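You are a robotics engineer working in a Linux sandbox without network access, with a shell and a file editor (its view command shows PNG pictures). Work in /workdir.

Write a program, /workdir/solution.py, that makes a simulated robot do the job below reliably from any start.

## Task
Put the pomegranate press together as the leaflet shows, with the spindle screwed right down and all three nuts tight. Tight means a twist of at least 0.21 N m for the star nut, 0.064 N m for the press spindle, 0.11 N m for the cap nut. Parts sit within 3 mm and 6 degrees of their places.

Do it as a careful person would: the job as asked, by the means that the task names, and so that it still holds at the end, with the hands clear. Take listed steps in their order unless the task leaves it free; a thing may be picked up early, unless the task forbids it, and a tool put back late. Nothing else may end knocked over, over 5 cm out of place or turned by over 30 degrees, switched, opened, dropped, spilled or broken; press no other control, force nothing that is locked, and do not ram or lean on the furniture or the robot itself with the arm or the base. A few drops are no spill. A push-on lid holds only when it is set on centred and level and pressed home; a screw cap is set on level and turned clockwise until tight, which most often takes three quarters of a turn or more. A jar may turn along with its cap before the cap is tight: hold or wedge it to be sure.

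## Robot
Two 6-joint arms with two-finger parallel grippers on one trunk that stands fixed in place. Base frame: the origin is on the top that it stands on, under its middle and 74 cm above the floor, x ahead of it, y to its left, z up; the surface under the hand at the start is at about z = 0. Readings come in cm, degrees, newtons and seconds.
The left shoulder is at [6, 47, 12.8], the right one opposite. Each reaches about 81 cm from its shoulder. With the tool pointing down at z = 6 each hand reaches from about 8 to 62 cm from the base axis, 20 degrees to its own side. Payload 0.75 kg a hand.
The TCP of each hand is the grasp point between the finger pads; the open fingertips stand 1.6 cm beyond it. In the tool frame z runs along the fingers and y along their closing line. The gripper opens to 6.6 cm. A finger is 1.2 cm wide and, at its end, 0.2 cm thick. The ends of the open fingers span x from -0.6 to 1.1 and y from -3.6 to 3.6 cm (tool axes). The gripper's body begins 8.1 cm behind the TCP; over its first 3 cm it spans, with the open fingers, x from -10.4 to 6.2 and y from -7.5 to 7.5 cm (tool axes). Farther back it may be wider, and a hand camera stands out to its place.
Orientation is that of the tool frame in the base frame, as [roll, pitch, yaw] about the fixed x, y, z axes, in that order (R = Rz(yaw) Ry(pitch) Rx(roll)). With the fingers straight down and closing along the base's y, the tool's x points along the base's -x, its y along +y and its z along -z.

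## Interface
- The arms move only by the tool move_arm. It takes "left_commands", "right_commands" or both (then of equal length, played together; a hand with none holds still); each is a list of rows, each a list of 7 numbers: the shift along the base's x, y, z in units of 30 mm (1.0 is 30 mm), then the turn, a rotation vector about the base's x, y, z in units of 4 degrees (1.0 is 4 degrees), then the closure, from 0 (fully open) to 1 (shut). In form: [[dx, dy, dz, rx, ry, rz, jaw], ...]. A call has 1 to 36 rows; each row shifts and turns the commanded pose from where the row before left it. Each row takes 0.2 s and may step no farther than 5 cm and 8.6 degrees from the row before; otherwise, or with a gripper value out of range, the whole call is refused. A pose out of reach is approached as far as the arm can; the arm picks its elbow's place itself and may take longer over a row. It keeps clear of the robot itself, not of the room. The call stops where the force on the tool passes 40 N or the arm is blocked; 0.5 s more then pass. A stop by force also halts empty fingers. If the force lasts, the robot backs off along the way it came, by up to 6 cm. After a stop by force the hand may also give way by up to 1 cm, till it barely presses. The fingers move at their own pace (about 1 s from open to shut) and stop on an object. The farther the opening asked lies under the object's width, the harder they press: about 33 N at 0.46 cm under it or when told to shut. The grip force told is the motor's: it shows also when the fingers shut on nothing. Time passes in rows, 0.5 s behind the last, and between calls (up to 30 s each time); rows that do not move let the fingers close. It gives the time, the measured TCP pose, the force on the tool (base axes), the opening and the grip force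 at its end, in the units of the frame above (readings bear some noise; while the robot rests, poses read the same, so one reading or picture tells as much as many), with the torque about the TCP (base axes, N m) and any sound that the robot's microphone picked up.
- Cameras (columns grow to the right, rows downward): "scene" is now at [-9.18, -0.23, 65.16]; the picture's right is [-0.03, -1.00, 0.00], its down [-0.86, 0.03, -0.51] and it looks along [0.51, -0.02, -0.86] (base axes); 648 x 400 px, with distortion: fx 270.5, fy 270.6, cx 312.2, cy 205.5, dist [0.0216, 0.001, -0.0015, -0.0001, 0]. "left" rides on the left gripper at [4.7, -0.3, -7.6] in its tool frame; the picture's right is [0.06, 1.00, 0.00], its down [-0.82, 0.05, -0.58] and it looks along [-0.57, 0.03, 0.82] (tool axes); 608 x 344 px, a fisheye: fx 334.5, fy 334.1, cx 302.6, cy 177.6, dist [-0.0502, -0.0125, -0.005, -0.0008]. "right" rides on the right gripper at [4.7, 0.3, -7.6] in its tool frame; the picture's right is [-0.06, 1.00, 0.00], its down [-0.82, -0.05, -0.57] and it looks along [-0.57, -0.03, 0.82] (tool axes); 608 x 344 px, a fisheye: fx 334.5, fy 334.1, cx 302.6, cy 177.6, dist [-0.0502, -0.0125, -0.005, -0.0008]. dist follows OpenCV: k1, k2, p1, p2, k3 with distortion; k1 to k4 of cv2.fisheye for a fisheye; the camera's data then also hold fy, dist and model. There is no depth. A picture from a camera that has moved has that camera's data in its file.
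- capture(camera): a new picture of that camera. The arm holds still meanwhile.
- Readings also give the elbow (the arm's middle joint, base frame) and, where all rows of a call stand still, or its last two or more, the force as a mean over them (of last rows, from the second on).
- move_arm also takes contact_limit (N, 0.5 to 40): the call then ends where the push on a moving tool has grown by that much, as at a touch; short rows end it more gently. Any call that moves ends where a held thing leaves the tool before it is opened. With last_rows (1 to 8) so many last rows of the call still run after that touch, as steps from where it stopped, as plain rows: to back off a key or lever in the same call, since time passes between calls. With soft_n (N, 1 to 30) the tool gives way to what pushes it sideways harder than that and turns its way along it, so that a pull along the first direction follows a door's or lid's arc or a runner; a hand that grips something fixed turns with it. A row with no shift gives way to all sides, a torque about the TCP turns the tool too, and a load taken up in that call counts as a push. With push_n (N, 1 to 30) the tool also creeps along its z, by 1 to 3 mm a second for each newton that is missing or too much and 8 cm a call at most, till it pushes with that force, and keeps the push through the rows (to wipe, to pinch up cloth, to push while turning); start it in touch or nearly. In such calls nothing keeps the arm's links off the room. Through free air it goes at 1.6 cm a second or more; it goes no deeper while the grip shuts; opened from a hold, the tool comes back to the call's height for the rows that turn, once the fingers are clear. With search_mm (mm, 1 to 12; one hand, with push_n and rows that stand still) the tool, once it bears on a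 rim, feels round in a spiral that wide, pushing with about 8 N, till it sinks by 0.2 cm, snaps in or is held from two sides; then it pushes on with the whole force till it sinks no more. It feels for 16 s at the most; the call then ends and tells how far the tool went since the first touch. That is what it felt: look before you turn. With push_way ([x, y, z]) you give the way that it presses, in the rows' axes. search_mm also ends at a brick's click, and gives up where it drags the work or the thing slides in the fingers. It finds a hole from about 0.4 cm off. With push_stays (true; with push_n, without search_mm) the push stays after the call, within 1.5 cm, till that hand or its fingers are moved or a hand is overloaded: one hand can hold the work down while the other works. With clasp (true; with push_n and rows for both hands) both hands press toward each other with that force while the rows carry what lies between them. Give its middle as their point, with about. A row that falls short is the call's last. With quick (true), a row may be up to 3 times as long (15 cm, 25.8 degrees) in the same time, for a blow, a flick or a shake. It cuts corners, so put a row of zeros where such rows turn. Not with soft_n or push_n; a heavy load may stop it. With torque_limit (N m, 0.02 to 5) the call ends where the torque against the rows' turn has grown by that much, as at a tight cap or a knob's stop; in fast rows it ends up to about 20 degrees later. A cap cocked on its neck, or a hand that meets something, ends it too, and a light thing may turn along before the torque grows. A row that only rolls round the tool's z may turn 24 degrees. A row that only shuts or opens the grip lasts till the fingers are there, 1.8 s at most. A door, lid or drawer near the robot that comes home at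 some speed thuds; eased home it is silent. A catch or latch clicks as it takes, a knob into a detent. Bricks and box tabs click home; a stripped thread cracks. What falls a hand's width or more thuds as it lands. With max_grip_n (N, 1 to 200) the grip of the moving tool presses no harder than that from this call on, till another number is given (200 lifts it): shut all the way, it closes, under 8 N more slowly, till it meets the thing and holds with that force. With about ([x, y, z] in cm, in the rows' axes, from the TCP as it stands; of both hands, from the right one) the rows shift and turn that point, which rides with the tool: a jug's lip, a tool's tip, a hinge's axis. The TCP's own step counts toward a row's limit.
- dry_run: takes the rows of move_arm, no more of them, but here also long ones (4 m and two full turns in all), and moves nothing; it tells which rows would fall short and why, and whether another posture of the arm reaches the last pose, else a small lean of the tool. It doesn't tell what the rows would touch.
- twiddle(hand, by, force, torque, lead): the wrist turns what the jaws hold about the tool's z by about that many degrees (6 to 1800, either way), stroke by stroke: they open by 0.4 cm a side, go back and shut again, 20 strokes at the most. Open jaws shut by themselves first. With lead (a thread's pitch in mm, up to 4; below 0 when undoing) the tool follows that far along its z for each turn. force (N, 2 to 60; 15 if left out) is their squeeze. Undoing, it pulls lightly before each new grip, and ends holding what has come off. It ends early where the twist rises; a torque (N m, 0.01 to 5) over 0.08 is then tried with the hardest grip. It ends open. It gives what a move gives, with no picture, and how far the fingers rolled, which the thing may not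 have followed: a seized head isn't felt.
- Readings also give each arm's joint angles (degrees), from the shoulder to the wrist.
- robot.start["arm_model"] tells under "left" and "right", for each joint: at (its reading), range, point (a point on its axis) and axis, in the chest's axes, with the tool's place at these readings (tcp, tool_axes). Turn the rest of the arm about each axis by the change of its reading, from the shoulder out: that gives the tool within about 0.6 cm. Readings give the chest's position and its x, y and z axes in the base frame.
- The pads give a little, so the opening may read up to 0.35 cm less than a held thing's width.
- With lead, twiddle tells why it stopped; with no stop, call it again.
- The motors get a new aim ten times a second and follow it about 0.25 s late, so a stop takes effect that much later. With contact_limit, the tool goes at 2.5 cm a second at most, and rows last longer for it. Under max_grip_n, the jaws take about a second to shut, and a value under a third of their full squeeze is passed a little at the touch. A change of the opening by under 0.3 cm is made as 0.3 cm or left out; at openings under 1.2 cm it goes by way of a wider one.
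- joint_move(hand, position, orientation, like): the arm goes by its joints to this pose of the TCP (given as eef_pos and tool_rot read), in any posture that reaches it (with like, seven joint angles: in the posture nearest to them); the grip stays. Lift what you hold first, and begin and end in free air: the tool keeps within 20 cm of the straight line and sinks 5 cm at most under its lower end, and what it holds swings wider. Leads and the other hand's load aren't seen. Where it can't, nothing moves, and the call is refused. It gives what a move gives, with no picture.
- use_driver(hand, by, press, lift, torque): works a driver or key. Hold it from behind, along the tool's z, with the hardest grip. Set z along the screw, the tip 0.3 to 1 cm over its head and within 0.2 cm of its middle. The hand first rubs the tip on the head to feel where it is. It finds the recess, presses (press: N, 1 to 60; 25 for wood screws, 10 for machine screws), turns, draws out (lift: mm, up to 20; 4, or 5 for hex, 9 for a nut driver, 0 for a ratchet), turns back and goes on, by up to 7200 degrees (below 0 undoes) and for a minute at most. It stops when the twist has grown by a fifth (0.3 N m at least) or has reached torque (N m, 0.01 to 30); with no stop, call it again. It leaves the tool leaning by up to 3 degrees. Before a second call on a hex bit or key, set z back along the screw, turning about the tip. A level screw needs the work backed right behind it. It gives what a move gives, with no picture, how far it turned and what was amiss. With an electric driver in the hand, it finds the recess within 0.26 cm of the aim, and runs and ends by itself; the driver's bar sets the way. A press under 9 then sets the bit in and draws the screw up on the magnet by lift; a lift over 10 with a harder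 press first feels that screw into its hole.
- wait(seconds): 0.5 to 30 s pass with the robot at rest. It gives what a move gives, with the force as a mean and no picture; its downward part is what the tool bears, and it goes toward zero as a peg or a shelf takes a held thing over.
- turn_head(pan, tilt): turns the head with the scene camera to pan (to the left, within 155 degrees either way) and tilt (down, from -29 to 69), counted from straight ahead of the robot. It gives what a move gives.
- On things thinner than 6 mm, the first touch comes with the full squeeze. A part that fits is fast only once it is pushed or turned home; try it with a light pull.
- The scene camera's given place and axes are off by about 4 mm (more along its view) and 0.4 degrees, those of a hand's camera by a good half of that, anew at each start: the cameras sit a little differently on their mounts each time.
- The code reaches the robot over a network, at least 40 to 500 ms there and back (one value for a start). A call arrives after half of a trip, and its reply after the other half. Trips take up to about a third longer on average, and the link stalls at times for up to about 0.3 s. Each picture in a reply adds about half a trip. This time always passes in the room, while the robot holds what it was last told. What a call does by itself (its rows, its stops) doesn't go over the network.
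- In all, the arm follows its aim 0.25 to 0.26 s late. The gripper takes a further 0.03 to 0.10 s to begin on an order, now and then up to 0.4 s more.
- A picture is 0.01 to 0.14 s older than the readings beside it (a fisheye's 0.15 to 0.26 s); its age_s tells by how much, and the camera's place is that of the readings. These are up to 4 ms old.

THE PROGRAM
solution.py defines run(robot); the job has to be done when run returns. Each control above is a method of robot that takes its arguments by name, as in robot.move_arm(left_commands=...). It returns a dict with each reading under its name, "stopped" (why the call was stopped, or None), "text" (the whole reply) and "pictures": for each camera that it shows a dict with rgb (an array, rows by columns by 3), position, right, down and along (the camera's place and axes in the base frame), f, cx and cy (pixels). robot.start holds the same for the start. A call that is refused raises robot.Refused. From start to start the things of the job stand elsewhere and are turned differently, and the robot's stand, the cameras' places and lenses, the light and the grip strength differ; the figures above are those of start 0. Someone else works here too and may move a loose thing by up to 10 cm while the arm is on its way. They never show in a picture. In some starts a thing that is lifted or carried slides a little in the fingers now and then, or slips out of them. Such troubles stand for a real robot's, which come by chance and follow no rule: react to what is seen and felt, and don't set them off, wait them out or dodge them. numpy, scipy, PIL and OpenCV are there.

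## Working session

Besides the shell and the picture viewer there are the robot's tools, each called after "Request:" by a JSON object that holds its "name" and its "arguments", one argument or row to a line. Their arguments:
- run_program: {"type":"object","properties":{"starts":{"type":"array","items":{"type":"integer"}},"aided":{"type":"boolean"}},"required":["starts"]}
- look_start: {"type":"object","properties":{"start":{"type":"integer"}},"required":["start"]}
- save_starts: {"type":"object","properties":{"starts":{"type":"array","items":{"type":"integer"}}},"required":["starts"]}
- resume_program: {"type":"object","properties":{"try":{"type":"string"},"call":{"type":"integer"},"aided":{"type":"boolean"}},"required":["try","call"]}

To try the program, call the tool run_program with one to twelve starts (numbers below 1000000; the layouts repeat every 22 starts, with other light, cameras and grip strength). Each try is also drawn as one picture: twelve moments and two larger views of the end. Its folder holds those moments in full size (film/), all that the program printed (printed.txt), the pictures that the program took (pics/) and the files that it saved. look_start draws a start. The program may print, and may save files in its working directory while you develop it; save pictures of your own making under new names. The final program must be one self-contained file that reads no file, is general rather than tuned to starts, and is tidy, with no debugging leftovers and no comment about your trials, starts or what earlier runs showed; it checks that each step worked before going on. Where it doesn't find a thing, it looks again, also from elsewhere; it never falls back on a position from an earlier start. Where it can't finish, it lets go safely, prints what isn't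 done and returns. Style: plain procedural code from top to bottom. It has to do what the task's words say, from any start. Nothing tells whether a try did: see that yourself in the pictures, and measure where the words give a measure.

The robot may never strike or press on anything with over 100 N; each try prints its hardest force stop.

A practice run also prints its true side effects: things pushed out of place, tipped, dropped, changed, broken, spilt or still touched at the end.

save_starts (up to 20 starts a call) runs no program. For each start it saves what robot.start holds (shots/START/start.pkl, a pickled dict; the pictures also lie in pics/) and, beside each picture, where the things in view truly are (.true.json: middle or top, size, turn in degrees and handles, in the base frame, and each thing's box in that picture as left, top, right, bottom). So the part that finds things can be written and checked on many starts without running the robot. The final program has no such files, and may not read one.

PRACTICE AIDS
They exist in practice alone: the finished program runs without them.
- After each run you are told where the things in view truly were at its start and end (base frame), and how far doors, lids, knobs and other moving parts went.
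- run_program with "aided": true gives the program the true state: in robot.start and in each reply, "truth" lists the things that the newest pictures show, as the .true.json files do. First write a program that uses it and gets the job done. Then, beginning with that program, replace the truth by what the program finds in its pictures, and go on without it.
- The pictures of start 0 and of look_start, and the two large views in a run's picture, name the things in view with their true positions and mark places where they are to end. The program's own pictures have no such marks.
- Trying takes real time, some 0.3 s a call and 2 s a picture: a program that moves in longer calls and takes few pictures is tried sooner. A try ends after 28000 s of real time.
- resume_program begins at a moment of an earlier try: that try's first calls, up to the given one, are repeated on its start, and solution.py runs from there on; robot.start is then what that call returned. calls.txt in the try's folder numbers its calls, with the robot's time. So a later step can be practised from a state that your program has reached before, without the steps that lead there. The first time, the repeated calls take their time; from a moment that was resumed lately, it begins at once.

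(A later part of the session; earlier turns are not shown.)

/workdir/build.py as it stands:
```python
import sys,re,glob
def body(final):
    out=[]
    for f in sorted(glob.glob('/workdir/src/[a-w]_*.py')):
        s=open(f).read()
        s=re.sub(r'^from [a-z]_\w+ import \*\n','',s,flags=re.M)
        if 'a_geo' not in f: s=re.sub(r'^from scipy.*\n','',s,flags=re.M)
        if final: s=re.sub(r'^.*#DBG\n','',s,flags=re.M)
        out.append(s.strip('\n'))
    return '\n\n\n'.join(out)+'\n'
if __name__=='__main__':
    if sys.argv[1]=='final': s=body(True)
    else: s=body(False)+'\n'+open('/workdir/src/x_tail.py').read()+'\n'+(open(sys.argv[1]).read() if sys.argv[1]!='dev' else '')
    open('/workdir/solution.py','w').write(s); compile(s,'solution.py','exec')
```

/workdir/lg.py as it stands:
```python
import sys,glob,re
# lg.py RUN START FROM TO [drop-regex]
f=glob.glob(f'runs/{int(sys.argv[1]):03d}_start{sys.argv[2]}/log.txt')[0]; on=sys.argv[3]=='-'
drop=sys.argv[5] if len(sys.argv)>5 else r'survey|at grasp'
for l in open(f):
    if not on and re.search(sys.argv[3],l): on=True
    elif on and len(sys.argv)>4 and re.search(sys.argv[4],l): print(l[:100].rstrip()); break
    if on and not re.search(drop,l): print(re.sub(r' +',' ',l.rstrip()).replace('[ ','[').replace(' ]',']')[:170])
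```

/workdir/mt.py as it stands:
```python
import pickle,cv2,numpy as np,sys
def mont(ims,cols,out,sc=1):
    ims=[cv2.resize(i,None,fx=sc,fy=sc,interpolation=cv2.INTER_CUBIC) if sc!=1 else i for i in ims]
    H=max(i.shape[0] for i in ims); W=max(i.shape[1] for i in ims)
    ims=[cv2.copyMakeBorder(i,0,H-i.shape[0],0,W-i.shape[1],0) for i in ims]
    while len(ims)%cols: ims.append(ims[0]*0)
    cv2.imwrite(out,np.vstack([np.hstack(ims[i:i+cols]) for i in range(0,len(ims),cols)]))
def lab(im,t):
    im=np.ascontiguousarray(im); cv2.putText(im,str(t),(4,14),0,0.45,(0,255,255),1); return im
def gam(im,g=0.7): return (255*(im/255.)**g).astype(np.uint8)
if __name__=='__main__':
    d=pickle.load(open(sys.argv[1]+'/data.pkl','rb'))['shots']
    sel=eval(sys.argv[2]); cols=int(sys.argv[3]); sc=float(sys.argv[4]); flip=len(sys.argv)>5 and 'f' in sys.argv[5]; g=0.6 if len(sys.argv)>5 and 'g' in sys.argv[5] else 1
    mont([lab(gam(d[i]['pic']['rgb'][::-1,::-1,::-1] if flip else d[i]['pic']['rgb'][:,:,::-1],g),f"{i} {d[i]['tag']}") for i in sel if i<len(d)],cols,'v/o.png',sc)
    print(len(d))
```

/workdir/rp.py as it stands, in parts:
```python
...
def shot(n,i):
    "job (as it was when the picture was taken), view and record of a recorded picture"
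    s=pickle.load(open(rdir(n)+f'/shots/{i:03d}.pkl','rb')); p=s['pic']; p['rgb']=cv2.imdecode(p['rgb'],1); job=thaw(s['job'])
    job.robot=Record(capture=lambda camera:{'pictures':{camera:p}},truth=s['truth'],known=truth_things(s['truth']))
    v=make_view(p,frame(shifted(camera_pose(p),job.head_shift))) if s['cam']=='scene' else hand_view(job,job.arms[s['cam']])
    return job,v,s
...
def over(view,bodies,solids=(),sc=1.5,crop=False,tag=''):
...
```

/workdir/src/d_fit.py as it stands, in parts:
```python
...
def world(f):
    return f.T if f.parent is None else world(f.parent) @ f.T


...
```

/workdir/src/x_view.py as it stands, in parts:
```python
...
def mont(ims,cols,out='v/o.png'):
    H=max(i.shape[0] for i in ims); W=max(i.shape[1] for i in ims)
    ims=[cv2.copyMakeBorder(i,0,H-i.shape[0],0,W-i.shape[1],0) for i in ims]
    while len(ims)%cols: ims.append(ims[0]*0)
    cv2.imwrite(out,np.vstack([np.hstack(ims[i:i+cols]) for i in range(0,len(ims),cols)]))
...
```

```bash
cd /workdir; python lg.py 041 277 '== star 2' 'zzz' | cut -c1-220 | head -150
```

```text
== star 2 call 736 shot 153 t=1576.7
 grasp 1.77
 spindle 0.33 [66.82 -41.72 1.3] -3
 spindle 0.32 [67.07 -41.72 1.3] -3
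 spindle 0.3 [69.27 -41.66 1.3] 172
Trouble: the spindle is not where it was seen.
 ? call 743 shot 156 t 1591.5 est [70.74 -41.88 1.3] [([63.2, -40.8, 1.3], 90)]
 sweep ['spindle'] {}
 sweep ['spindle'] {}
 sweep ['spindle'] {}
 sweep ['spindle'] {}
 sweep ['spindle'] {}
 sweep ['spindle'] {}
 sweep ['spindle'] {'spindle': 0.15}
 rack 0.4 [0.09 -0.03 0.11 -0.05 0.3 -0.2]
 spindle 0.28 [46.19 -37.53 2.08] 77
 rack 0.41 [0.05 -0.02 0.14 -0.06 0.14 -0.08]
 spindle 0.3 [45.48 -35.85 2.08] -8
 rack 0.4 [-0.05 0.07 0.15 -0.09 0.27 0.19]
 spindle 0.27 [46.44 -37.41 2.08] 79
 sweep ['spindle'] {}
 sweep ['spindle'] {}
 sweep ['spindle'] {}
 sweep ['spindle'] {}
 sweep ['spindle'] {}
 sweep ['spindle'] {}
 sweep ['spindle'] {}
 sweep ['spindle'] {}
 sweep ['spindle'] {}
 sweep ['spindle'] {}
 sweep ['spindle'] {}
 sweep ['spindle'] {}
 sweep ['spindle'] {}
 sweep ['spindle'] {}
 sweep ['spindle'] {}
 sweep ['spindle'] {}
 sweep ['spindle'] {}
 sweep ['spindle'] {}
 sweep ['spindle'] {}
 sweep ['spindle'] {}
 sweep ['spindle'] {}
Trouble: the spindle is not to be found.
 ? call 812 shot 188 t 1782.1 est [50.17 -32.66 2.08] [([63.2, -40.8, 1.3], 90)]
 sweep ['spindle'] {}
 sweep ['spindle'] {}
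 sweep ['spindle'] {}
 sweep ['spindle'] {}
 sweep ['spindle'] {'spindle': 0.15}
 rack 0.4 [0.08 0.04 0.08 -0.04 0.35 -0.21]
 spindle 0.3 [47.35 -36.97 2.08] 118
 rack 0.42 [0.05 -0.08 0.14 -0.03 0.13 0.04]
 spindle 0.3 [46.26 -37.53 2.08] 84
 rack 0.38 [-0.03 0.03 0.14 -0.08 0.29 -0.02]
 spindle 0.26 [46.68 -37.47 2.08] 77
 sweep ['spindle'] {'spindle': 0.16}
 spindle 0.35 [67.1 -41.66 1.3] -4
 spindle 0.35 [67.23 -41.72 1.3] -4
 spindle 0.31 [69.18 -41.55 1.3] 170
 sweep ['spindle'] {}
 sweep ['spindle'] {}
 sweep ['spindle'] {}
 sweep ['spindle'] {}
 sweep ['spindle'] {}
 sweep ['spindle'] {}
 sweep ['spindle'] {}
 sweep ['spindle'] {}
 sweep ['spindle'] {}
 sweep ['spindle'] {}
 sweep ['spindle'] {}
 sweep ['spindle'] {}
 sweep ['spindle'] {}
 sweep ['spindle'] {}
 sweep ['spindle'] {}
 sweep ['spindle'] {}
 sweep ['spindle'] {}
 sweep ['spindle'] {}
 sweep ['spindle'] {}
 sweep ['spindle'] {}
 sweep ['spindle'] {}
 sweep ['spindle'] {}
Trouble: the spindle is not to be found.
 ? call 899 shot 223 t 2042.1 est [70.51 -42.05 1.3] [([63.2, -40.8, 1.3], 90)]
 sweep ['spindle'] {}
 sweep ['spindle'] {'spindle': 0.16}
 spindle 0.31 [69.17 -41.59 1.3] 173
 spindle 0.33 [67.03 -41.71 1.3] -4
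 spindle 0.32 [67.35 -41.71 1.3] -2
 sweep ['spindle'] {}
 sweep ['spindle'] {}
 sweep ['spindle'] {}
 sweep ['spindle'] {}
 sweep ['spindle'] {'spindle': 0.15}
 rack 0.39 [0.11 0.03 0.13 -0.04 0.28 -0.23]
 spindle 0.3 [46.26 -37.39 2.08] 81
 rack 0.41 [0.03 -0.09 0.13 -0.06 0.16 0.]
 spindle 0.3 [46.97 -37.19 2.08] 109
 rack 0.4 [-0.03 0.06 0.15 -0.04 0.3 0.03]
 spindle 0.28 [46.45 -37.45 2.08] 81
 sweep ['spindle'] {}
 sweep ['spindle'] {}
 sweep ['spindle'] {}
 sweep ['spindle'] {}
 sweep ['spindle'] {}
 sweep ['spindle'] {}
 sweep ['spindle'] {}
 sweep ['spindle'] {}
 sweep ['spindle'] {}
 sweep ['spindle'] {}
 sweep ['spindle'] {}
 sweep ['spindle'] {}
 sweep ['spindle'] {}
 sweep ['spindle'] {}
 sweep ['spindle'] {}
 sweep ['spindle'] {}
 sweep ['spindle'] {}
 sweep ['spindle'] {}
 sweep ['spindle'] {}
 sweep ['spindle'] {}
 sweep ['spindle'] {}
Trouble: the spindle is not to be found.
 ? call 976 shot 258 t 2250.7 est [50.52 -33.1 2.08] [([63.2, -40.8, 1.3], 90)]
 sweep ['spindle'] {}
 sweep ['spindle'] {}
 sweep ['spindle'] {}
 sweep ['spindle'] {}
 sweep ['spindle'] {'spindle': 0.16}
 spindle 0.33 [67.29 -41.65 1.3] -3
 spindle 0.34 [67.35 -41.71 1.3] -3
 spindle 0.33 [67.1 -41.71 1.3] -3
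 sweep ['spindle'] {}
 sweep ['spindle'] {'spindle': 0.16}
 rack 0.4 [0.13 -0. 0.09 -0.07 0.25 -0.26]
 spindle 0.29 [47.1 -36.83 2.08] 114
 rack 0.41 [-0. -0.05 0.12 -0.02 0.14 -0.07]
 spindle 0.3 [47.07 -37.18 2.08] 106
 rack 0.39 [-0.01 0.09 0.13 -0.02 0.3 0.11]
 spindle 0.27 [46.58 -37.55 2.08] 75
 sweep ['spindle'] {}
 sweep ['spindle'] {}
 sweep ['spindle'] {}
 sweep ['spindle'] {}
 sweep ['spindle'] {}
 sweep ['spindle'] {}
 sweep ['spindle'] {}
 sweep ['spindle'] {}
 sweep ['spindle'] {}
 sweep ['spindle'] {}
 sweep ['spindle'] {}
 sweep ['spindle'] {}
 sweep ['spindle'] {}
```

```bash
cd /workdir; cat fm.py rp.py; python fm.py 041,277 '[154,155,156]' 2 1.3; python lg.py 041 277 'zz0' '== cup' | cut -c1-200 | head -40
```

```text
import sys,cv2,glob
from mt import mont
a=sys.argv[1].split(',');run=glob.glob(f'runs/{int(a[0]):03d}_start'+(a[1] if len(a)>1 else '*'))[0]; sel=eval(sys.argv[2]); cols=int(sys.argv[3]) if len(sys.argv)>3 else 2; sc=float(sys.argv[4]) if len(sys.argv)>4 else .75
ims=[cv2.imread(f'{run}/fits/{i:03d}.jpg') for i in sel]; ims=[i for i in ims if i is not None]
mont([cv2.resize(i,None,fx=sc,fy=sc,interpolation=cv2.INTER_AREA) for i in ims],cols,'v/o.png')
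import sys,pickle,glob
exec(open('/workdir/build.py').read().split("if __name__")[0])
exec(body(False)); exec(open('/workdir/src/x_tail.py').read())
def rdir(n): return glob.glob(f'/workdir/runs/{n:03d}_*' if isinstance(n,int) else f'/workdir/runs/{n[0]:03d}_start{n[1]}')[0]
def load(n): return pickle.load(open(rdir(n)+'/data.pkl','rb'))
def state(n,name): return thaw(open(rdir(n)+f'/state_{name}.pkl','rb').read())
def shot(n,i):
    "job (as it was when the picture was taken), view and record of a recorded picture"
    s=pickle.load(open(rdir(n)+f'/shots/{i:03d}.pkl','rb')); p=s['pic']; p['rgb']=cv2.imdecode(p['rgb'],1); job=thaw(s['job'])
    job.robot=Record(capture=lambda camera:{'pictures':{camera:p}},truth=s['truth'],known=truth_things(s['truth']))
    v=make_view(p,frame(shifted(camera_pose(p),job.head_shift))) if s['cam']=='scene' else hand_view(job,job.arms[s['cam']])
    return job,v,s
from mt import mont
def over(view,bodies,solids=(),sc=1.5,crop=False,tag=''):
    im=cv2.resize((255*(view.rgb[:,:,::-1]/255.)**.75).astype(np.uint8),None,fx=sc,fy=sc,interpolation=cv2.INTER_CUBIC); P=[]
    for b in bodies:
        e=visible_edges(view,b,list(bodies)+list(solids))
        if not len(e.index): continue
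        find_edges(e,2); w=edge_errors(e,1.0)[2]; P.append((e.pixels+.5)*sc-.5)
        for p,ww in zip(P[-1],w): cv2.circle(im,tuple(np.round(p*16).astype(int)),16,(0,255,0) if ww>.15 else (255,0,255),-1,cv2.LINE_AA,4)
    if crop and P:
        P=np.vstack(P); a=np.maximum(P.min(0)-25,0).astype(int); b=(P.max(0)+25).astype(int); im=im[a[1]:b[1],a[0]:b[0]]
    im=im[::-1,::-1].copy() if view.lens.fisheye else im
    cv2.putText(im,str(tag),(4,16),0,.6,(0,255,255),1); return im
def dimfit(sights,P,Sg,reaches=(4,3,2,2,1.5)):
    "bodies with .make(P) are rebuilt; frames with sigma are free"
    keys=list(Sg); P0=dict(P); free=[]
    for view,bodies,_ in sights:
        for f in chain(view.camera)+[g for b in bodies for g in chain(b)]:
            if f.sigma.any() and not any(f is g for g in free): free.append(f)
    allb={id(b):b for _,bs,os_ in sights for b in bs+os_ if hasattr(b,'make')}
    sigma=np.r_[np.maximum(np.concatenate([f.sigma for f in free]),1e-5),[Sg[k] for k in keys]]
    for reach in reaches:
      for tol in reach*np.array([.6,.4]):
        made={}
        for b in allb.values():
            if b.make not in made: made[b.make]=[b.make(P)]+[b.make({**P,k:P[k]+.01}) for k in keys]
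            b.shape=made[b.make][0]
        H=np.diag(sigma**-2.); pull=H@np.r_[np.concatenate([as_six(inv(f.prior)@f.T) for f in free]),[P[k]-P0[k] for k in keys]]
        for view,bodies,others in sights:
            for b in bodies:
                e=visible_edges(view,b,bodies+others)
                if not len(e.index): continue
                find_edges(e,reach); placed,err,w,g=edge_errors(e,tol); J=edge_jacobian(e,placed,g,free); K=np.zeros((len(err),len(keys)))
                if hasattr(b,'make'):
                    T=world(b); eye=apply(inv(T),world(view.camera)[:3,3])
                    for j,sh in enumerate(made[b.make][1:]): K[:,j]=(((edges_seen_from(sh,eye)[0][e.index]-e.points)@T[:3,:3].T)*g).sum(1)/.01
                J=np.c_[J,K]; W=J.T*w/tol**2; H+=W@J; pull+=W@err
        st=np.linalg.solve(H,-pull)
        for i,f in enumerate(free): f.T=f.T@from_six(st[6*i:6*i+6])
        for j,k in enumerate(keys): P[k]+=st[6*len(free)+j]
    sd=np.sqrt(np.diag(np.linalg.inv(H)))[6*len(free):]
    print({k:f'{P[k]:.3f}~{s:.3f}' for k,s in zip(keys,sd)})
search=_search[ WARN:0@0.011] global loadsave.cpp:275 findDecoder imread_('runs/041_start277/fits/154.jpg'): can't open/read file: check file path/integrity
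[ WARN:0@0.011] global loadsave.cpp:275 findDecoder imread_('runs/041_start277/fits/155.jpg'): can't open/read file: check file path/integrity
[ WARN:0@0.011] global loadsave.cpp:275 findDecoder imread_('runs/041_start277/fits/156.jpg'): can't open/read file: check file path/integrity
Traceback (most recent call last):
  File "/workdir/fm.py", line 5, in <module>
    mont([cv2.resize(i,None,fx=sc,fy=sc,interpolation=cv2.INTER_AREA) for i in ims],cols,'v/o.png')
    ~~~~^^^^^^^^^^^^^^^^^^^^^^^^^^^^^^^^^^^^^^^^^^^^^^^^^^^^^^^^^^^^^^^^^^^^^^^^^^^^^^^^^^^^^^^^^^^
  File "/workdir/mt.py", line 4, in mont
    H=max(i.shape[0] for i in ims); W=max(i.shape[1] for i in ims)
ValueError: max() iterable argument is empty
```

View /workdir/v/o.png

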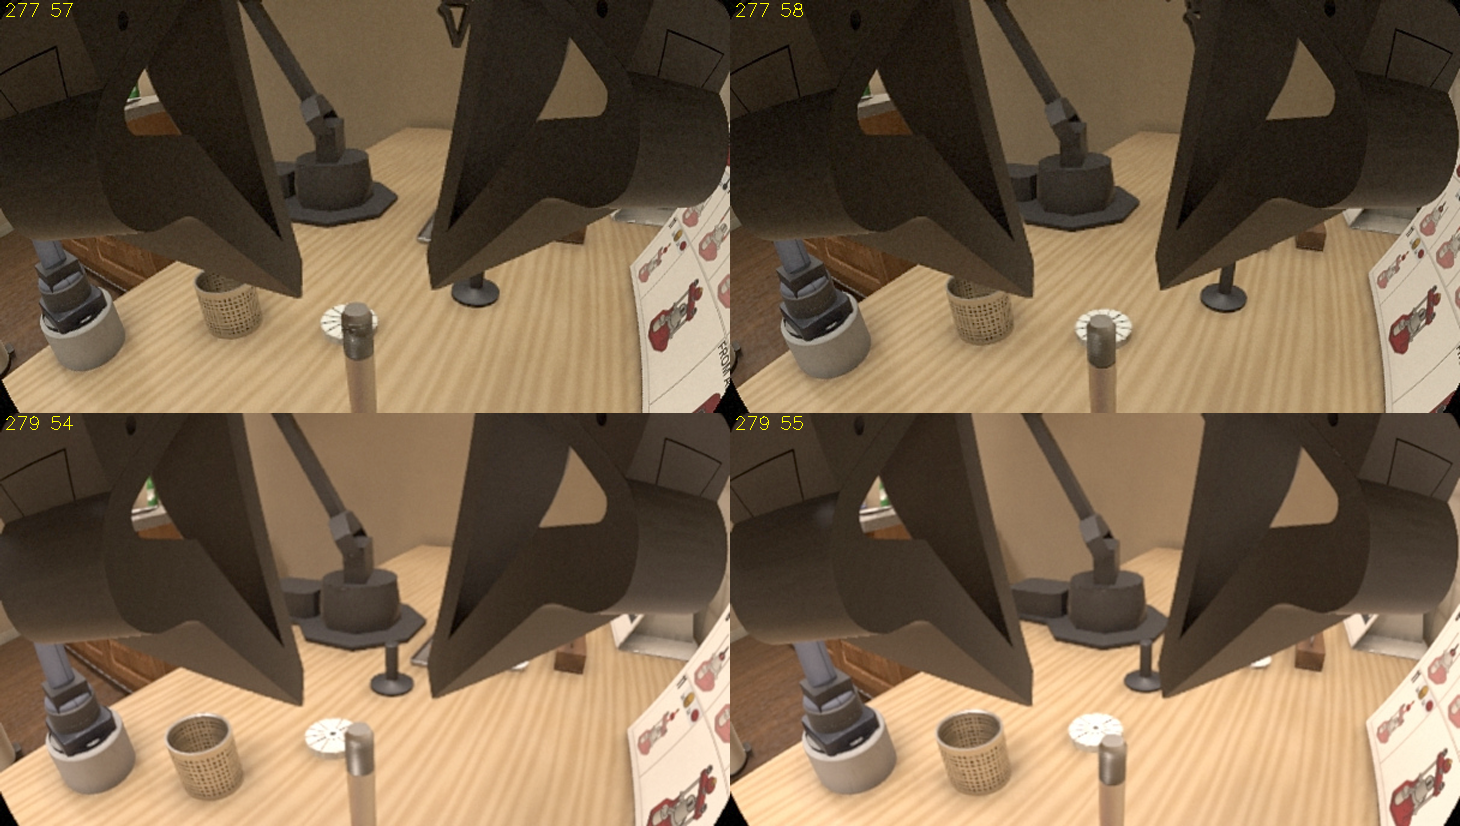

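```bash
cd /workdir; python lg.py 041 277 '' '== cup' | cut -c1-200 | head -20; grep -n -i "spindle" runs/041_start277/log.txt | head -12 | cut -c1-200; cat > q51.py <<'E'
exec(open('rp.py').read())
ims=[]
for i in eval(sys.argv[3]):
    job,v,s=shot((int(sys.argv[1]),int(sys.argv[2])),i)
    im=over(v,[],sc=1.25,tag=i); ims.append(im); print(i,s['cam'],world(v.camera)[:3,3].round(1),[ (t['name'],t.get('middle')) for t in s['truth'] if 'spindle' in t['name']])
mont(ims,2,'v/o.png')
E
python q51.py 41 277 '[153,154,155,156]'
```

```text
 calibrated right [1.34 1.35 1.82 1.97 1.81 1.36 2.1] [-0.58 -0.09 0.04 0.11 1.86 -0.05 0.33 -0.35 -0.05 -0.35 -0.01 0.03]
 head again [-0.01 -0.] [-0.28 -0.16]
 sweep ['spindle'] {'spindle': 0.16}
 rack 0.45 [-0. 0.02 0.01 0.06 0. 0.14]
 spindle 0.18 [64.71 -40.05 1.3] -167
 rack 0.45 [0.06 -0.1 0.05 -0. 0.04 0.22]
 spindle 0.29 [64.65 -41. 1.3] 169
 rack 0.54 [0.07 0.17 -0.08 0.1 0.15 -0.41]
 spindle 0.25 [64.15 -41.37 1.3] 170
 sweep ['spindle'] {'spindle': 0.17}
 spindle 0.33 [69.24 -41.66 1.3] 173
 spindle 0.3 [69.42 -41.6 1.3] 169
 spindle 0.93 [66.66 -41.54 1.3] 176
== ready call 55 shot 19 t=156.1
 grasp 3.0
 look 0.41 0.91 [0.05 0.1 -0.07] 0
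 look 0.44 0.95 [0.02 -0.03 -0.03] 0
 look 0.36 0.89 [-0.04 0.02 0.03] 0
 gap 4.78 9.9
 held 0.43 14 [0.02 -0.01 0. -0.01 -0.04 -0.12]
1:  survey {'disc': 0.52, 'catcher': 0.66, 'cup': 0.37, 'star 1': 0.43, 'star 2': 0.43, 'cap': 0.34, 'basket': 0.35, 'grip': 0.37, 'plunger': 0.44} ['spindle']
4:  sweep ['spindle'] {'spindle': 0.16}
6:  spindle 0.18 [ 64.71 -40.05   1.3 ] -167
8:  spindle 0.29 [ 64.65 -41.     1.3 ] 169
10:  spindle 0.25 [ 64.15 -41.37   1.3 ] 170
11:  sweep ['spindle'] {'spindle': 0.17}
12:  spindle 0.33 [ 69.24 -41.66   1.3 ] 173
13:  spindle 0.3 [ 69.42 -41.6    1.3 ] 169
14:  spindle 0.93 [ 66.66 -41.54   1.3 ] 176
321:  spindle 0.33 [ 66.82 -41.72   1.3 ] -3
322:  spindle 0.32 [ 67.07 -41.72   1.3 ] -3
323:  spindle 0.3 [ 69.27 -41.66   1.3 ] 172
153 right [ 32.7 -17.3  30.6] [('press spindle', None)]
154 right [ 56.4 -41.9  13.3] [('press spindle', None)]
155 right [ 53.4 -41.9  15.9] [('press spindle', None)]
156 right [ 55.7 -41.9  14.8] [('press spindle', None)]
```

View /workdir/v/o.png

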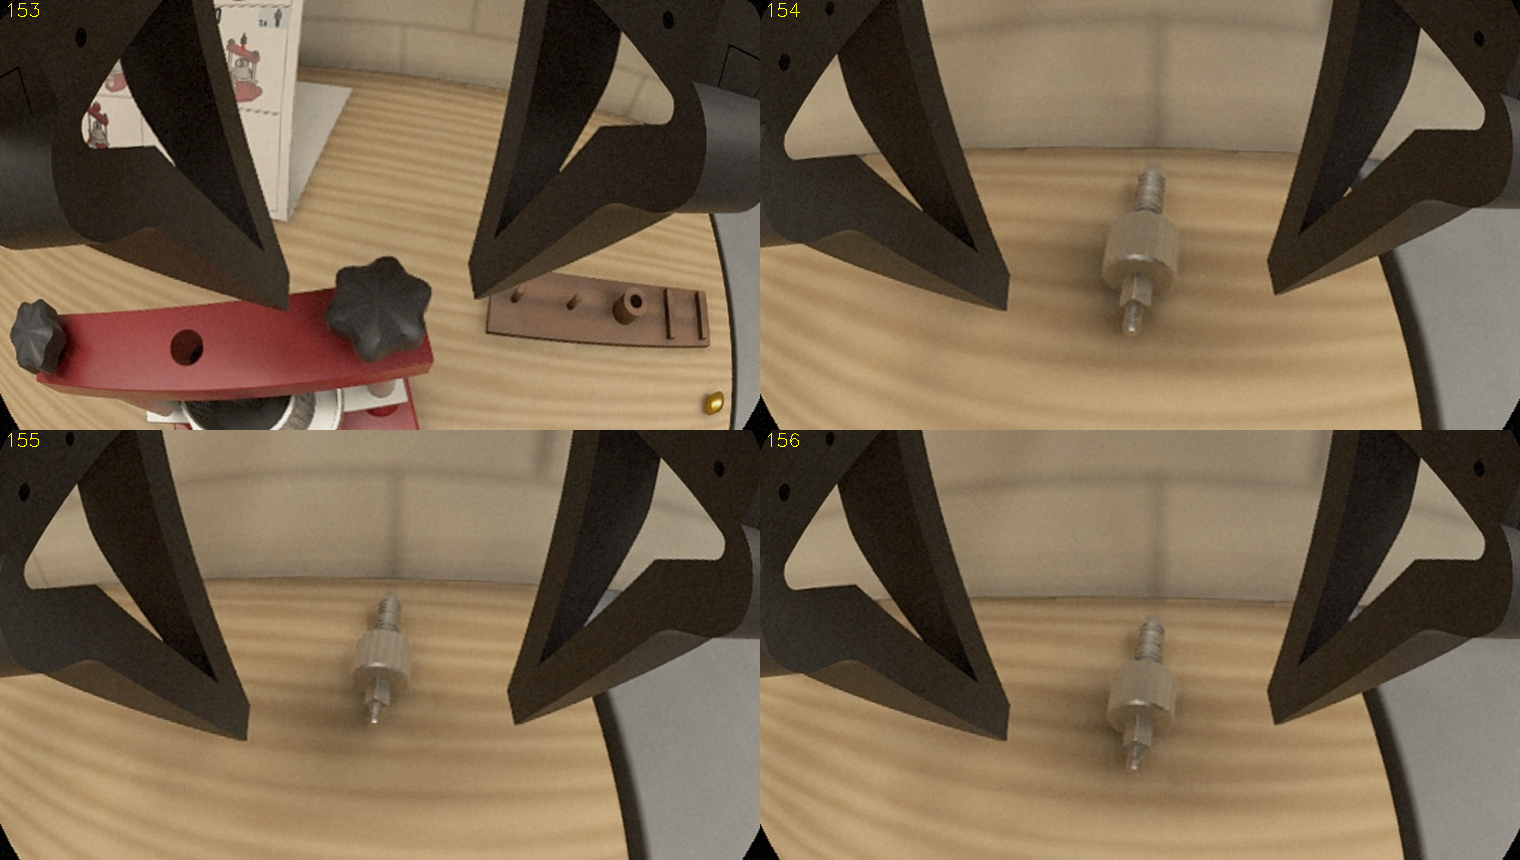

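```bash
cd /workdir; python q51.py 41 277 '[12,13,14,15,16,17,18,19]'
```

```text
12 right [ 39.  -33.   25.9] [('press spindle', None)]
13 right [ 56.  -37.5  15.2] [('press spindle', None)]
14 right [ 54.7 -38.   21.3] [('press spindle', None)]
15 right [ 59.9 -37.4  15. ] [('press spindle', None)]
16 right [ 52.  -43.6  26.5] [('press spindle', None)]
17 right [ 55.8 -41.9  13.5] [('press spindle', None)]
18 right [ 53.3 -42.1  16.4] [('press spindle', None)]
19 right [ 65.8 -41.5  15.3] [('press spindle', None)]
```

View /workdir/v/o.png

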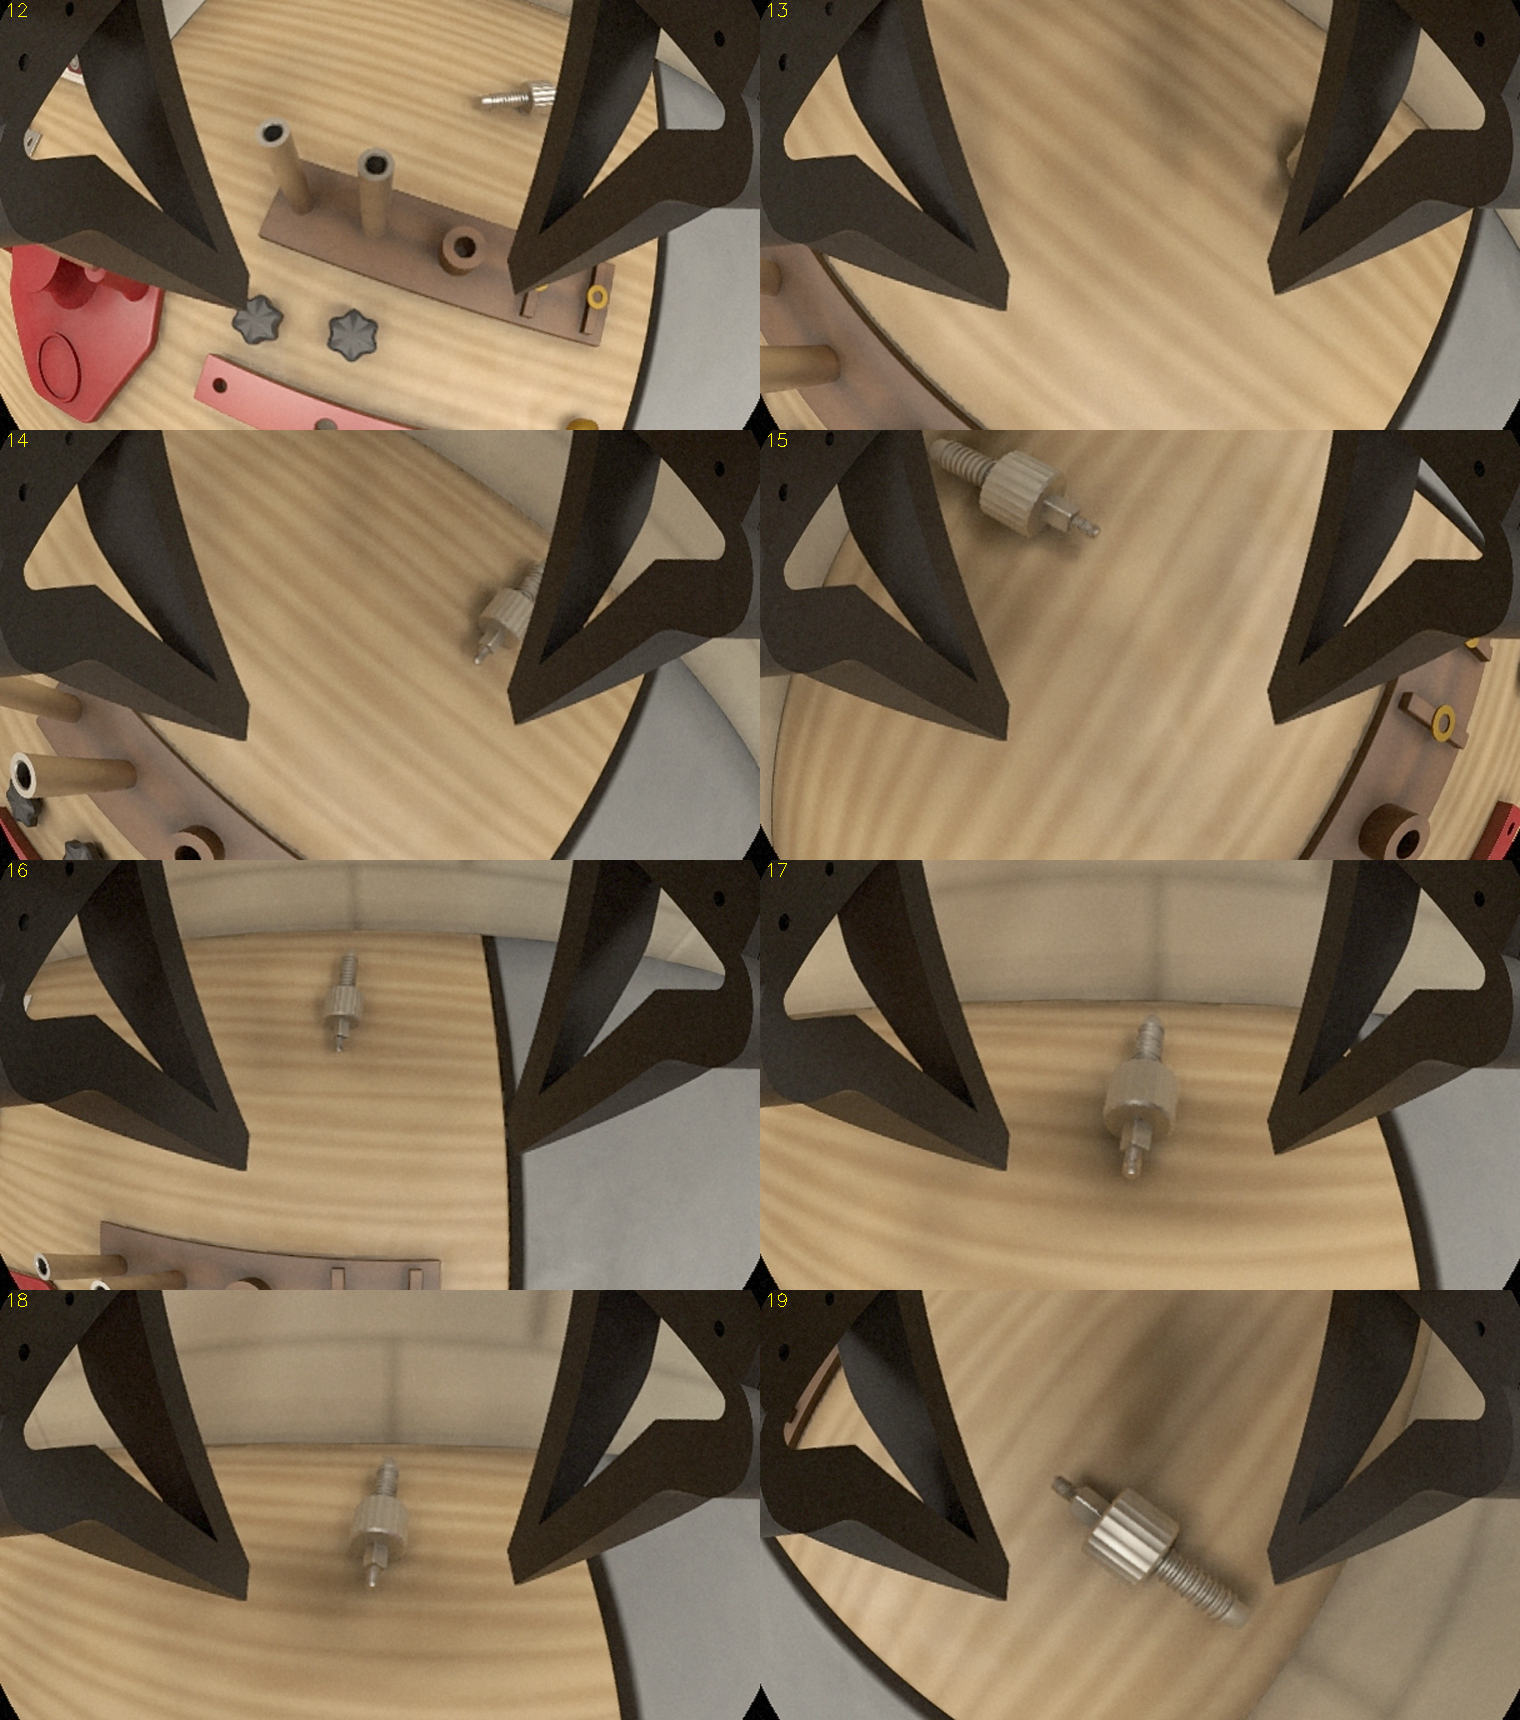

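```bash
cd /workdir; python lg.py 041 265 '== bar' '== spindle' | cut -c1-200 | grep -v "sweep.*{}" | head -130
```

```text
== bar call 438 shot 106 t=959.9
 grasp 0.16
 handover right -9 (1.6, array([14.5, -12.]))
 look 0.59 0.04 [-0.37 -4.66 -0.01] 0
Trouble: the washer 1 is not where it was seen.
 ? call 442 shot 107 t 986.8 est [46.93 -43.86 1.61] [([46.0, -43.3, 1.6], 0), ([46.5, -47.9, 1.6], 0)]
 grasp 0.03
 handover right -9 (1.6, array([14.5, -12.]))
 look 0.59 0.03 [-0.75 0.1 0.] 0
Trouble: the washer 1 is not where it was seen.
 ? call 447 shot 109 t 1012.5 est [46.87 -44.03 1.6] [([46.0, -43.3, 1.6], 0), ([46.5, -47.9, 1.6], 0)]
 sweep ['washer 1'] {'washer 1': 0.2}
 grasp 0.31
 handover right 0.31 (1.6, array([14.5, -12.]))
 look 0.21 0.55 [-2.04 1.65 0.] 0
Trouble: the washer 1 is not where it was seen.
 ? call 463 shot 116 t 1062.5 est [38.31 -41.58 0.] [([46.0, -43.3, 1.6], 0), ([46.5, -47.9, 1.6], 0)]
 sweep ['washer 1'] {'washer 1': 0.19}
 grasp 0.29
 handover right 0.29 (1.6, array([14.5, -12.]))
 look 0.0 0.0 [0. 0. 0.] 0
Trouble: the washer 1 is not where it was seen.
 ? call 485 shot 126 t 1125.5 est [36.75 -40.5 0.] [([46.0, -43.3, 1.6], 0), ([46.5, -47.9, 1.6], 0)]
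Trouble: the washer 1 is not to be found.
 ? call 554 shot 156 t 1325.4 est [36.75 -40.5 0.] [([46.0, -43.3, 1.6], 0), ([46.5, -47.9, 1.6], 0)]
 sweep ['washer 1'] {'washer 1': 0.32}
 grasp 0.27
 handover right 0.28 (1.6, array([14.5, -12.]))
 look 0.43 0.87 [-0.34 0.22 0.02] 0
 look 0.52 0.78 [0.17 -0.08 0.04] 0
 look 0.5 0.73 [-0.03 -0.02 0.04] 0
 gap 1.48 28.3
 held 0.4 40 [-0.05 0. -0.34 -0. -1.39 0.07]
 look 0.37 0.76 [-0.13 -0.04 0.01] 0
 look 0.39 0.71 [-0.01 0.02 0.03] 0
 look 0.3 0.71 [0.03 -0.02 0.01] 0
 gap 1.4 28.0
 held 0.32 14 [-0.02 -0.01 -0.01 -0.01 -0. -0.2]
 line up 0.43 [0.47 -0.01 1.31 0.31 -179.97 -0.02]
 held 0.34 14 [-0. -0. -0. -0. 0. -0.]
 est-true (mid) [0.03 -0.04 0.04] tilt 0.1 0.0 yaw
 down 0.8 0.13 0.68 [-0.06 -0.06] [-1.9, -1.3, 0.5]
 held 0.19 45 [0. -0. -0. 0. 0.09 -0.]
 threaded 0.19 [-0.83 -0.83] 1.8 | true [-6.73 0.05 18.2] tilt 1 yaw 38 base [29.7 -11.4 97.]
 down 0.3 0 0.2 [-0.01 0.04] [6.6, 7.2, 1.9]
 held 0.19 45 [-0.01 0. 0.02 -0. -0.06 0.11]
 threaded 0.19 [-1.29 -1.29] 0.2 | true [-6.83 0.06 17.7] tilt 1 yaw 38 base [29.7 -11.4 97.]
 seated 0.30@-0.00 0.29@0.19 0.22@0.33 [-0. -0.05] | true [-6.83 0.06 17.6] tilt 0 yaw 37 base [29.7 -11.4 97.]
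== washer 1 call 614 shot 172 t=1460.7
 grasp 1.79
 look 0.56 0.79 [-0.74 0.14 -0.01] 0
 look 0.61 0.42 [0.07 0.04 0.03] 0
 look 0.6 0.42 [-0.01 -0.01 0.05] 0
 gap 1.4 28.1
 held 0.35 14 [-0.03 -0. -0.02 -0.01 -0.02 0.01]
 line up 0.45 [0.48 -0. 1.32 0.02 179.8 0.01]
 held 0.32 14 [-0.01 -0. 0.02 -0.01 -0.02 -0.01]
 est-true (mid) [0.04 -0.03 -0.] tilt 0.1 0.0 yaw
 down 0.8 0.13 0.92 [-0.06 -0.12] [-2.1, -2.4, 0.2]
 held 0.3 40 [-0. 0.01 0.02 -0.01 -0.27 -0.23]
 threaded 0.3 [-0.56 -0.56] 1.7 | true [6.87 -0.01 18.4] tilt 2 yaw -85 base [29.7 -11.4 97.]
 down 0.3 0 0.38 [-0.03 -0.07] [6.2, 10.3, 3.8]
 held 0.2 45 [0. 0. 0. -0. -0.01 -0.01]
 threaded 0.2 [-1.1 -1.1] 0.2 | true [6.86 -0.01 17.9] tilt 0 yaw -85 base [29.7 -11.4 97.]
 seated 0.44@-0.02 0.44@0.01 0.33@0.17 [0. -0.03] | true [6.86 -0.01 17.6] tilt 0 yaw -85 base [29.7 -11.4 97.]
== washer 2 call 639 shot 180 t=1510.1
 grasp 2.96
 look 0.13 0.0 [0.5 -1.57 -0.01] 8
Trouble: the star 1 is not where it was seen.
 ? call 643 shot 181 t 1521.3 est [38.09 -27.7 0.] [([29.3, -28.9, 0.0], 0), ([35.3, -33.5, 0.0], 0)]
 grasp 2.96
 look 0.46 0.9 [-0.16 0.03 0.11] 17
 look 0.48 0.92 [0.02 -0.02 0.04] 0
 look 0.48 0.88 [-0.01 0.01 0.01] 0
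 gap 3.02 16.6
 held 0.45 14 [-0.03 -0. -0. -0.06 0.03 0.12]
 line up 0.4 [0.23 -0. 0.9 0.19 179.9 0.1]
 held 0.43 14 [-0. -0. 0.01 -0.02 0.02 0.09]
 est-true (mid) [-0.01 -0.14 0.07] tilt 0.3 1.0 yaw
 down 0.6 0.13 0.88 [-0.02 -0.04] [-1.1, -1.6, 10.5]
 held 0.38 2 [-0.04 0. -0. -0.05 -0.06 -1.87]
 threaded 0.38 [-0.42 -0.42] 2.1 | true [-6.73 0.05 18.5] tilt 0 yaw -61 base [29.7 -11.4 97.]
 seated 0.39@0.79 0.39@0.80 0.31@0.82 [0.03 0.02] | true [-6.73 0.05 18.5] tilt 0 yaw -61 base [29.7 -11.4 97.]
 seated 0.43@0.82 0.43@0.83 0.34@0.84 [0.02 -0.] | true [-6.73 0.05 18.5] tilt 0 yaw -61 base [29.7 -11.4 97.]
 seated 0.43@0.80 0.44@0.80 0.35@0.81 [0.01 -0.] | true [-6.73 0.05 18.5] tilt 0 yaw -61 base [29.7 -11.4 97.]
 stroke 149 2.73 0.03 [1.4, 1.4, -0.1] 5.8
 stroke 149 2.76 0.05 [3.5, 2.9, 0.2] 5.4
 stroke 149 2.78 0.04 [2.2, 1.8, 0.6] 5.8
 stroke 149 2.83 0.04 [2.0, 3.4, -0.1] 6.3
 stroke 149 3.04 0.02 [2.5, 2.5, 2.2] 3.2
 stroke 149 3.04 0.08 [2.4, 2.1, 0.1] 5.4
 stroke 149 2.99 0.03 [1.9, 2.0, 0.2] 3.3
 stroke -60 3.02 -0.04 [-0.9, -1.0, 0.5] 5.2
 seated 0.39@0.09 0.39@0.10 0.31@0.11 [0.01 0.] | true [-6.73 0.05 17.7] tilt 0 yaw -54 base [29.7 -11.4 97.]
 seated 0.42@0.05 0.42@0.06 0.09@0.55 [0.01 0.01] | true [-6.73 0.05 17.7] tilt 0 yaw -54 base [29.7 -11.4 97.]
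 tighten 0.32 [0.01 0.01 0.16 0.19 0.17 0.25 0.25 0.29 0.31 0.35] 2.91 [-2.2, -2.8, 9.0] 28.3
 seated 0.44@0.11 0.44@0.12 0.35@0.13 [0.01 0.02] | true [-6.73 0.05 17.7] tilt 0 yaw -72 base [29.7 -11.4 97.]
== star 1 call 749 shot 194 t=1732.8
 grasp 2.96
 look 0.45 0.92 [-0.3 0.05 0.13] -21
 look 0.43 0.89 [-0.04 0.03 0.05] 0
 look 0.28 0.53 [0.02 0.02 0.01] 0
 gap 3.02 16.4
 held 0.39 14 [-0.08 0.01 -0.11 -0.01 -0.08 -5.09]
 line up 0.44 [0.28 0.01 1.01 -7.97 179.37 -0.01]
 held 0.44 14 [-0.04 -0.01 0.06 -0.06 0.01 -0.4]
 est-true (mid) [-0.07 0.07 -0.01] tilt 0.2 0.0 yaw
 down 0.6 0.13 0.8 [0.09 -0.06] [-2.4, -4.4, 1.2]
 held 0.25 26 [-0. 0.01 -0.23 0.02 -0. -5.72]
 threaded 0.25 [-0.73 -0.73] 1.4 | true [6.86 -0.01 18.5] tilt 0 yaw 92 base [29.7 -11.4 97.]
 seated 0.41@0.89 0.41@0.91 0.33@0.92 [0.02 0.05] | true [6.86 -0.01 18.5] tilt 0 yaw 91 base [29.7 -11.4 97.]
 seated 0.41@0.81 0.41@0.82 0.33@0.83 [0.05 0.] | true [6.86 -0.01 18.5] tilt 0 yaw 91 base [29.7 -11.4 97.]
 seated 0.47@0.80 0.47@0.80 0.37@0.80 [0.06 0.] | true [6.86 -0.01 18.5] tilt 0 yaw 91 base [29.7 -11.4 97.]
 stroke 149 2.78 0.01 [-1.3, -1.0, -0.5] 3.9
 stroke 149 2.81 0.03 [4.2, 4.2, 0.1] 5.5
 stroke 149 2.81 0.03 [0.7, -1.3, -2.7] 5.6
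 stroke 149 2.99 0.04 [-1.1, -2.3, 0.1] 5.5
 stroke 149 3.02 0.02 [0.7, 0.6, 0.4] 2.9
 stroke 149 2.96 0.03 [-1.8, -1.7, 0.7] 4.6
 stroke 149 2.96 0.0 [0.8, 1.0, 0.6] 5.4
 stroke -16 3.02 -0.11 [-1.1, -2.2, -0.4] 4.0
 seated 0.40@0.06 0.40@0.07 0.32@0.08 [0.05 0.] | true [6.85 -0.11 17.7] tilt 0 yaw 25 base [29.6 -11.4 97.]
 seated 0.43@0.06 0.43@0.07 0.10@0.52 [0.03 0.02] | true [6.85 -0.11 17.7] tilt 0 yaw 25 base [29.6 -11.4 97.]
 tighten 0.33 [0.31 0.37 0.3] 2.99 [4.7, 6.1, 1.6] 27.5
 seated 0.38@0.08 0.38@0.09 0.30@0.10 [0.04 0.02] | true [6.85 -0.11 17.7] tilt 0 yaw 20 base [29.6 -11.4 97.]
== star 2 call 848 shot 206 t=1926.0
 grasp 0.1
 handover right 0.32 (2.6, array([9.5, -12.]))
 rack 0.38 [-0.37 -0.63 0.09 0.07 0.18 -1.12]
 spindle 0.8 [50.06 -46.59 1.3] -8
```

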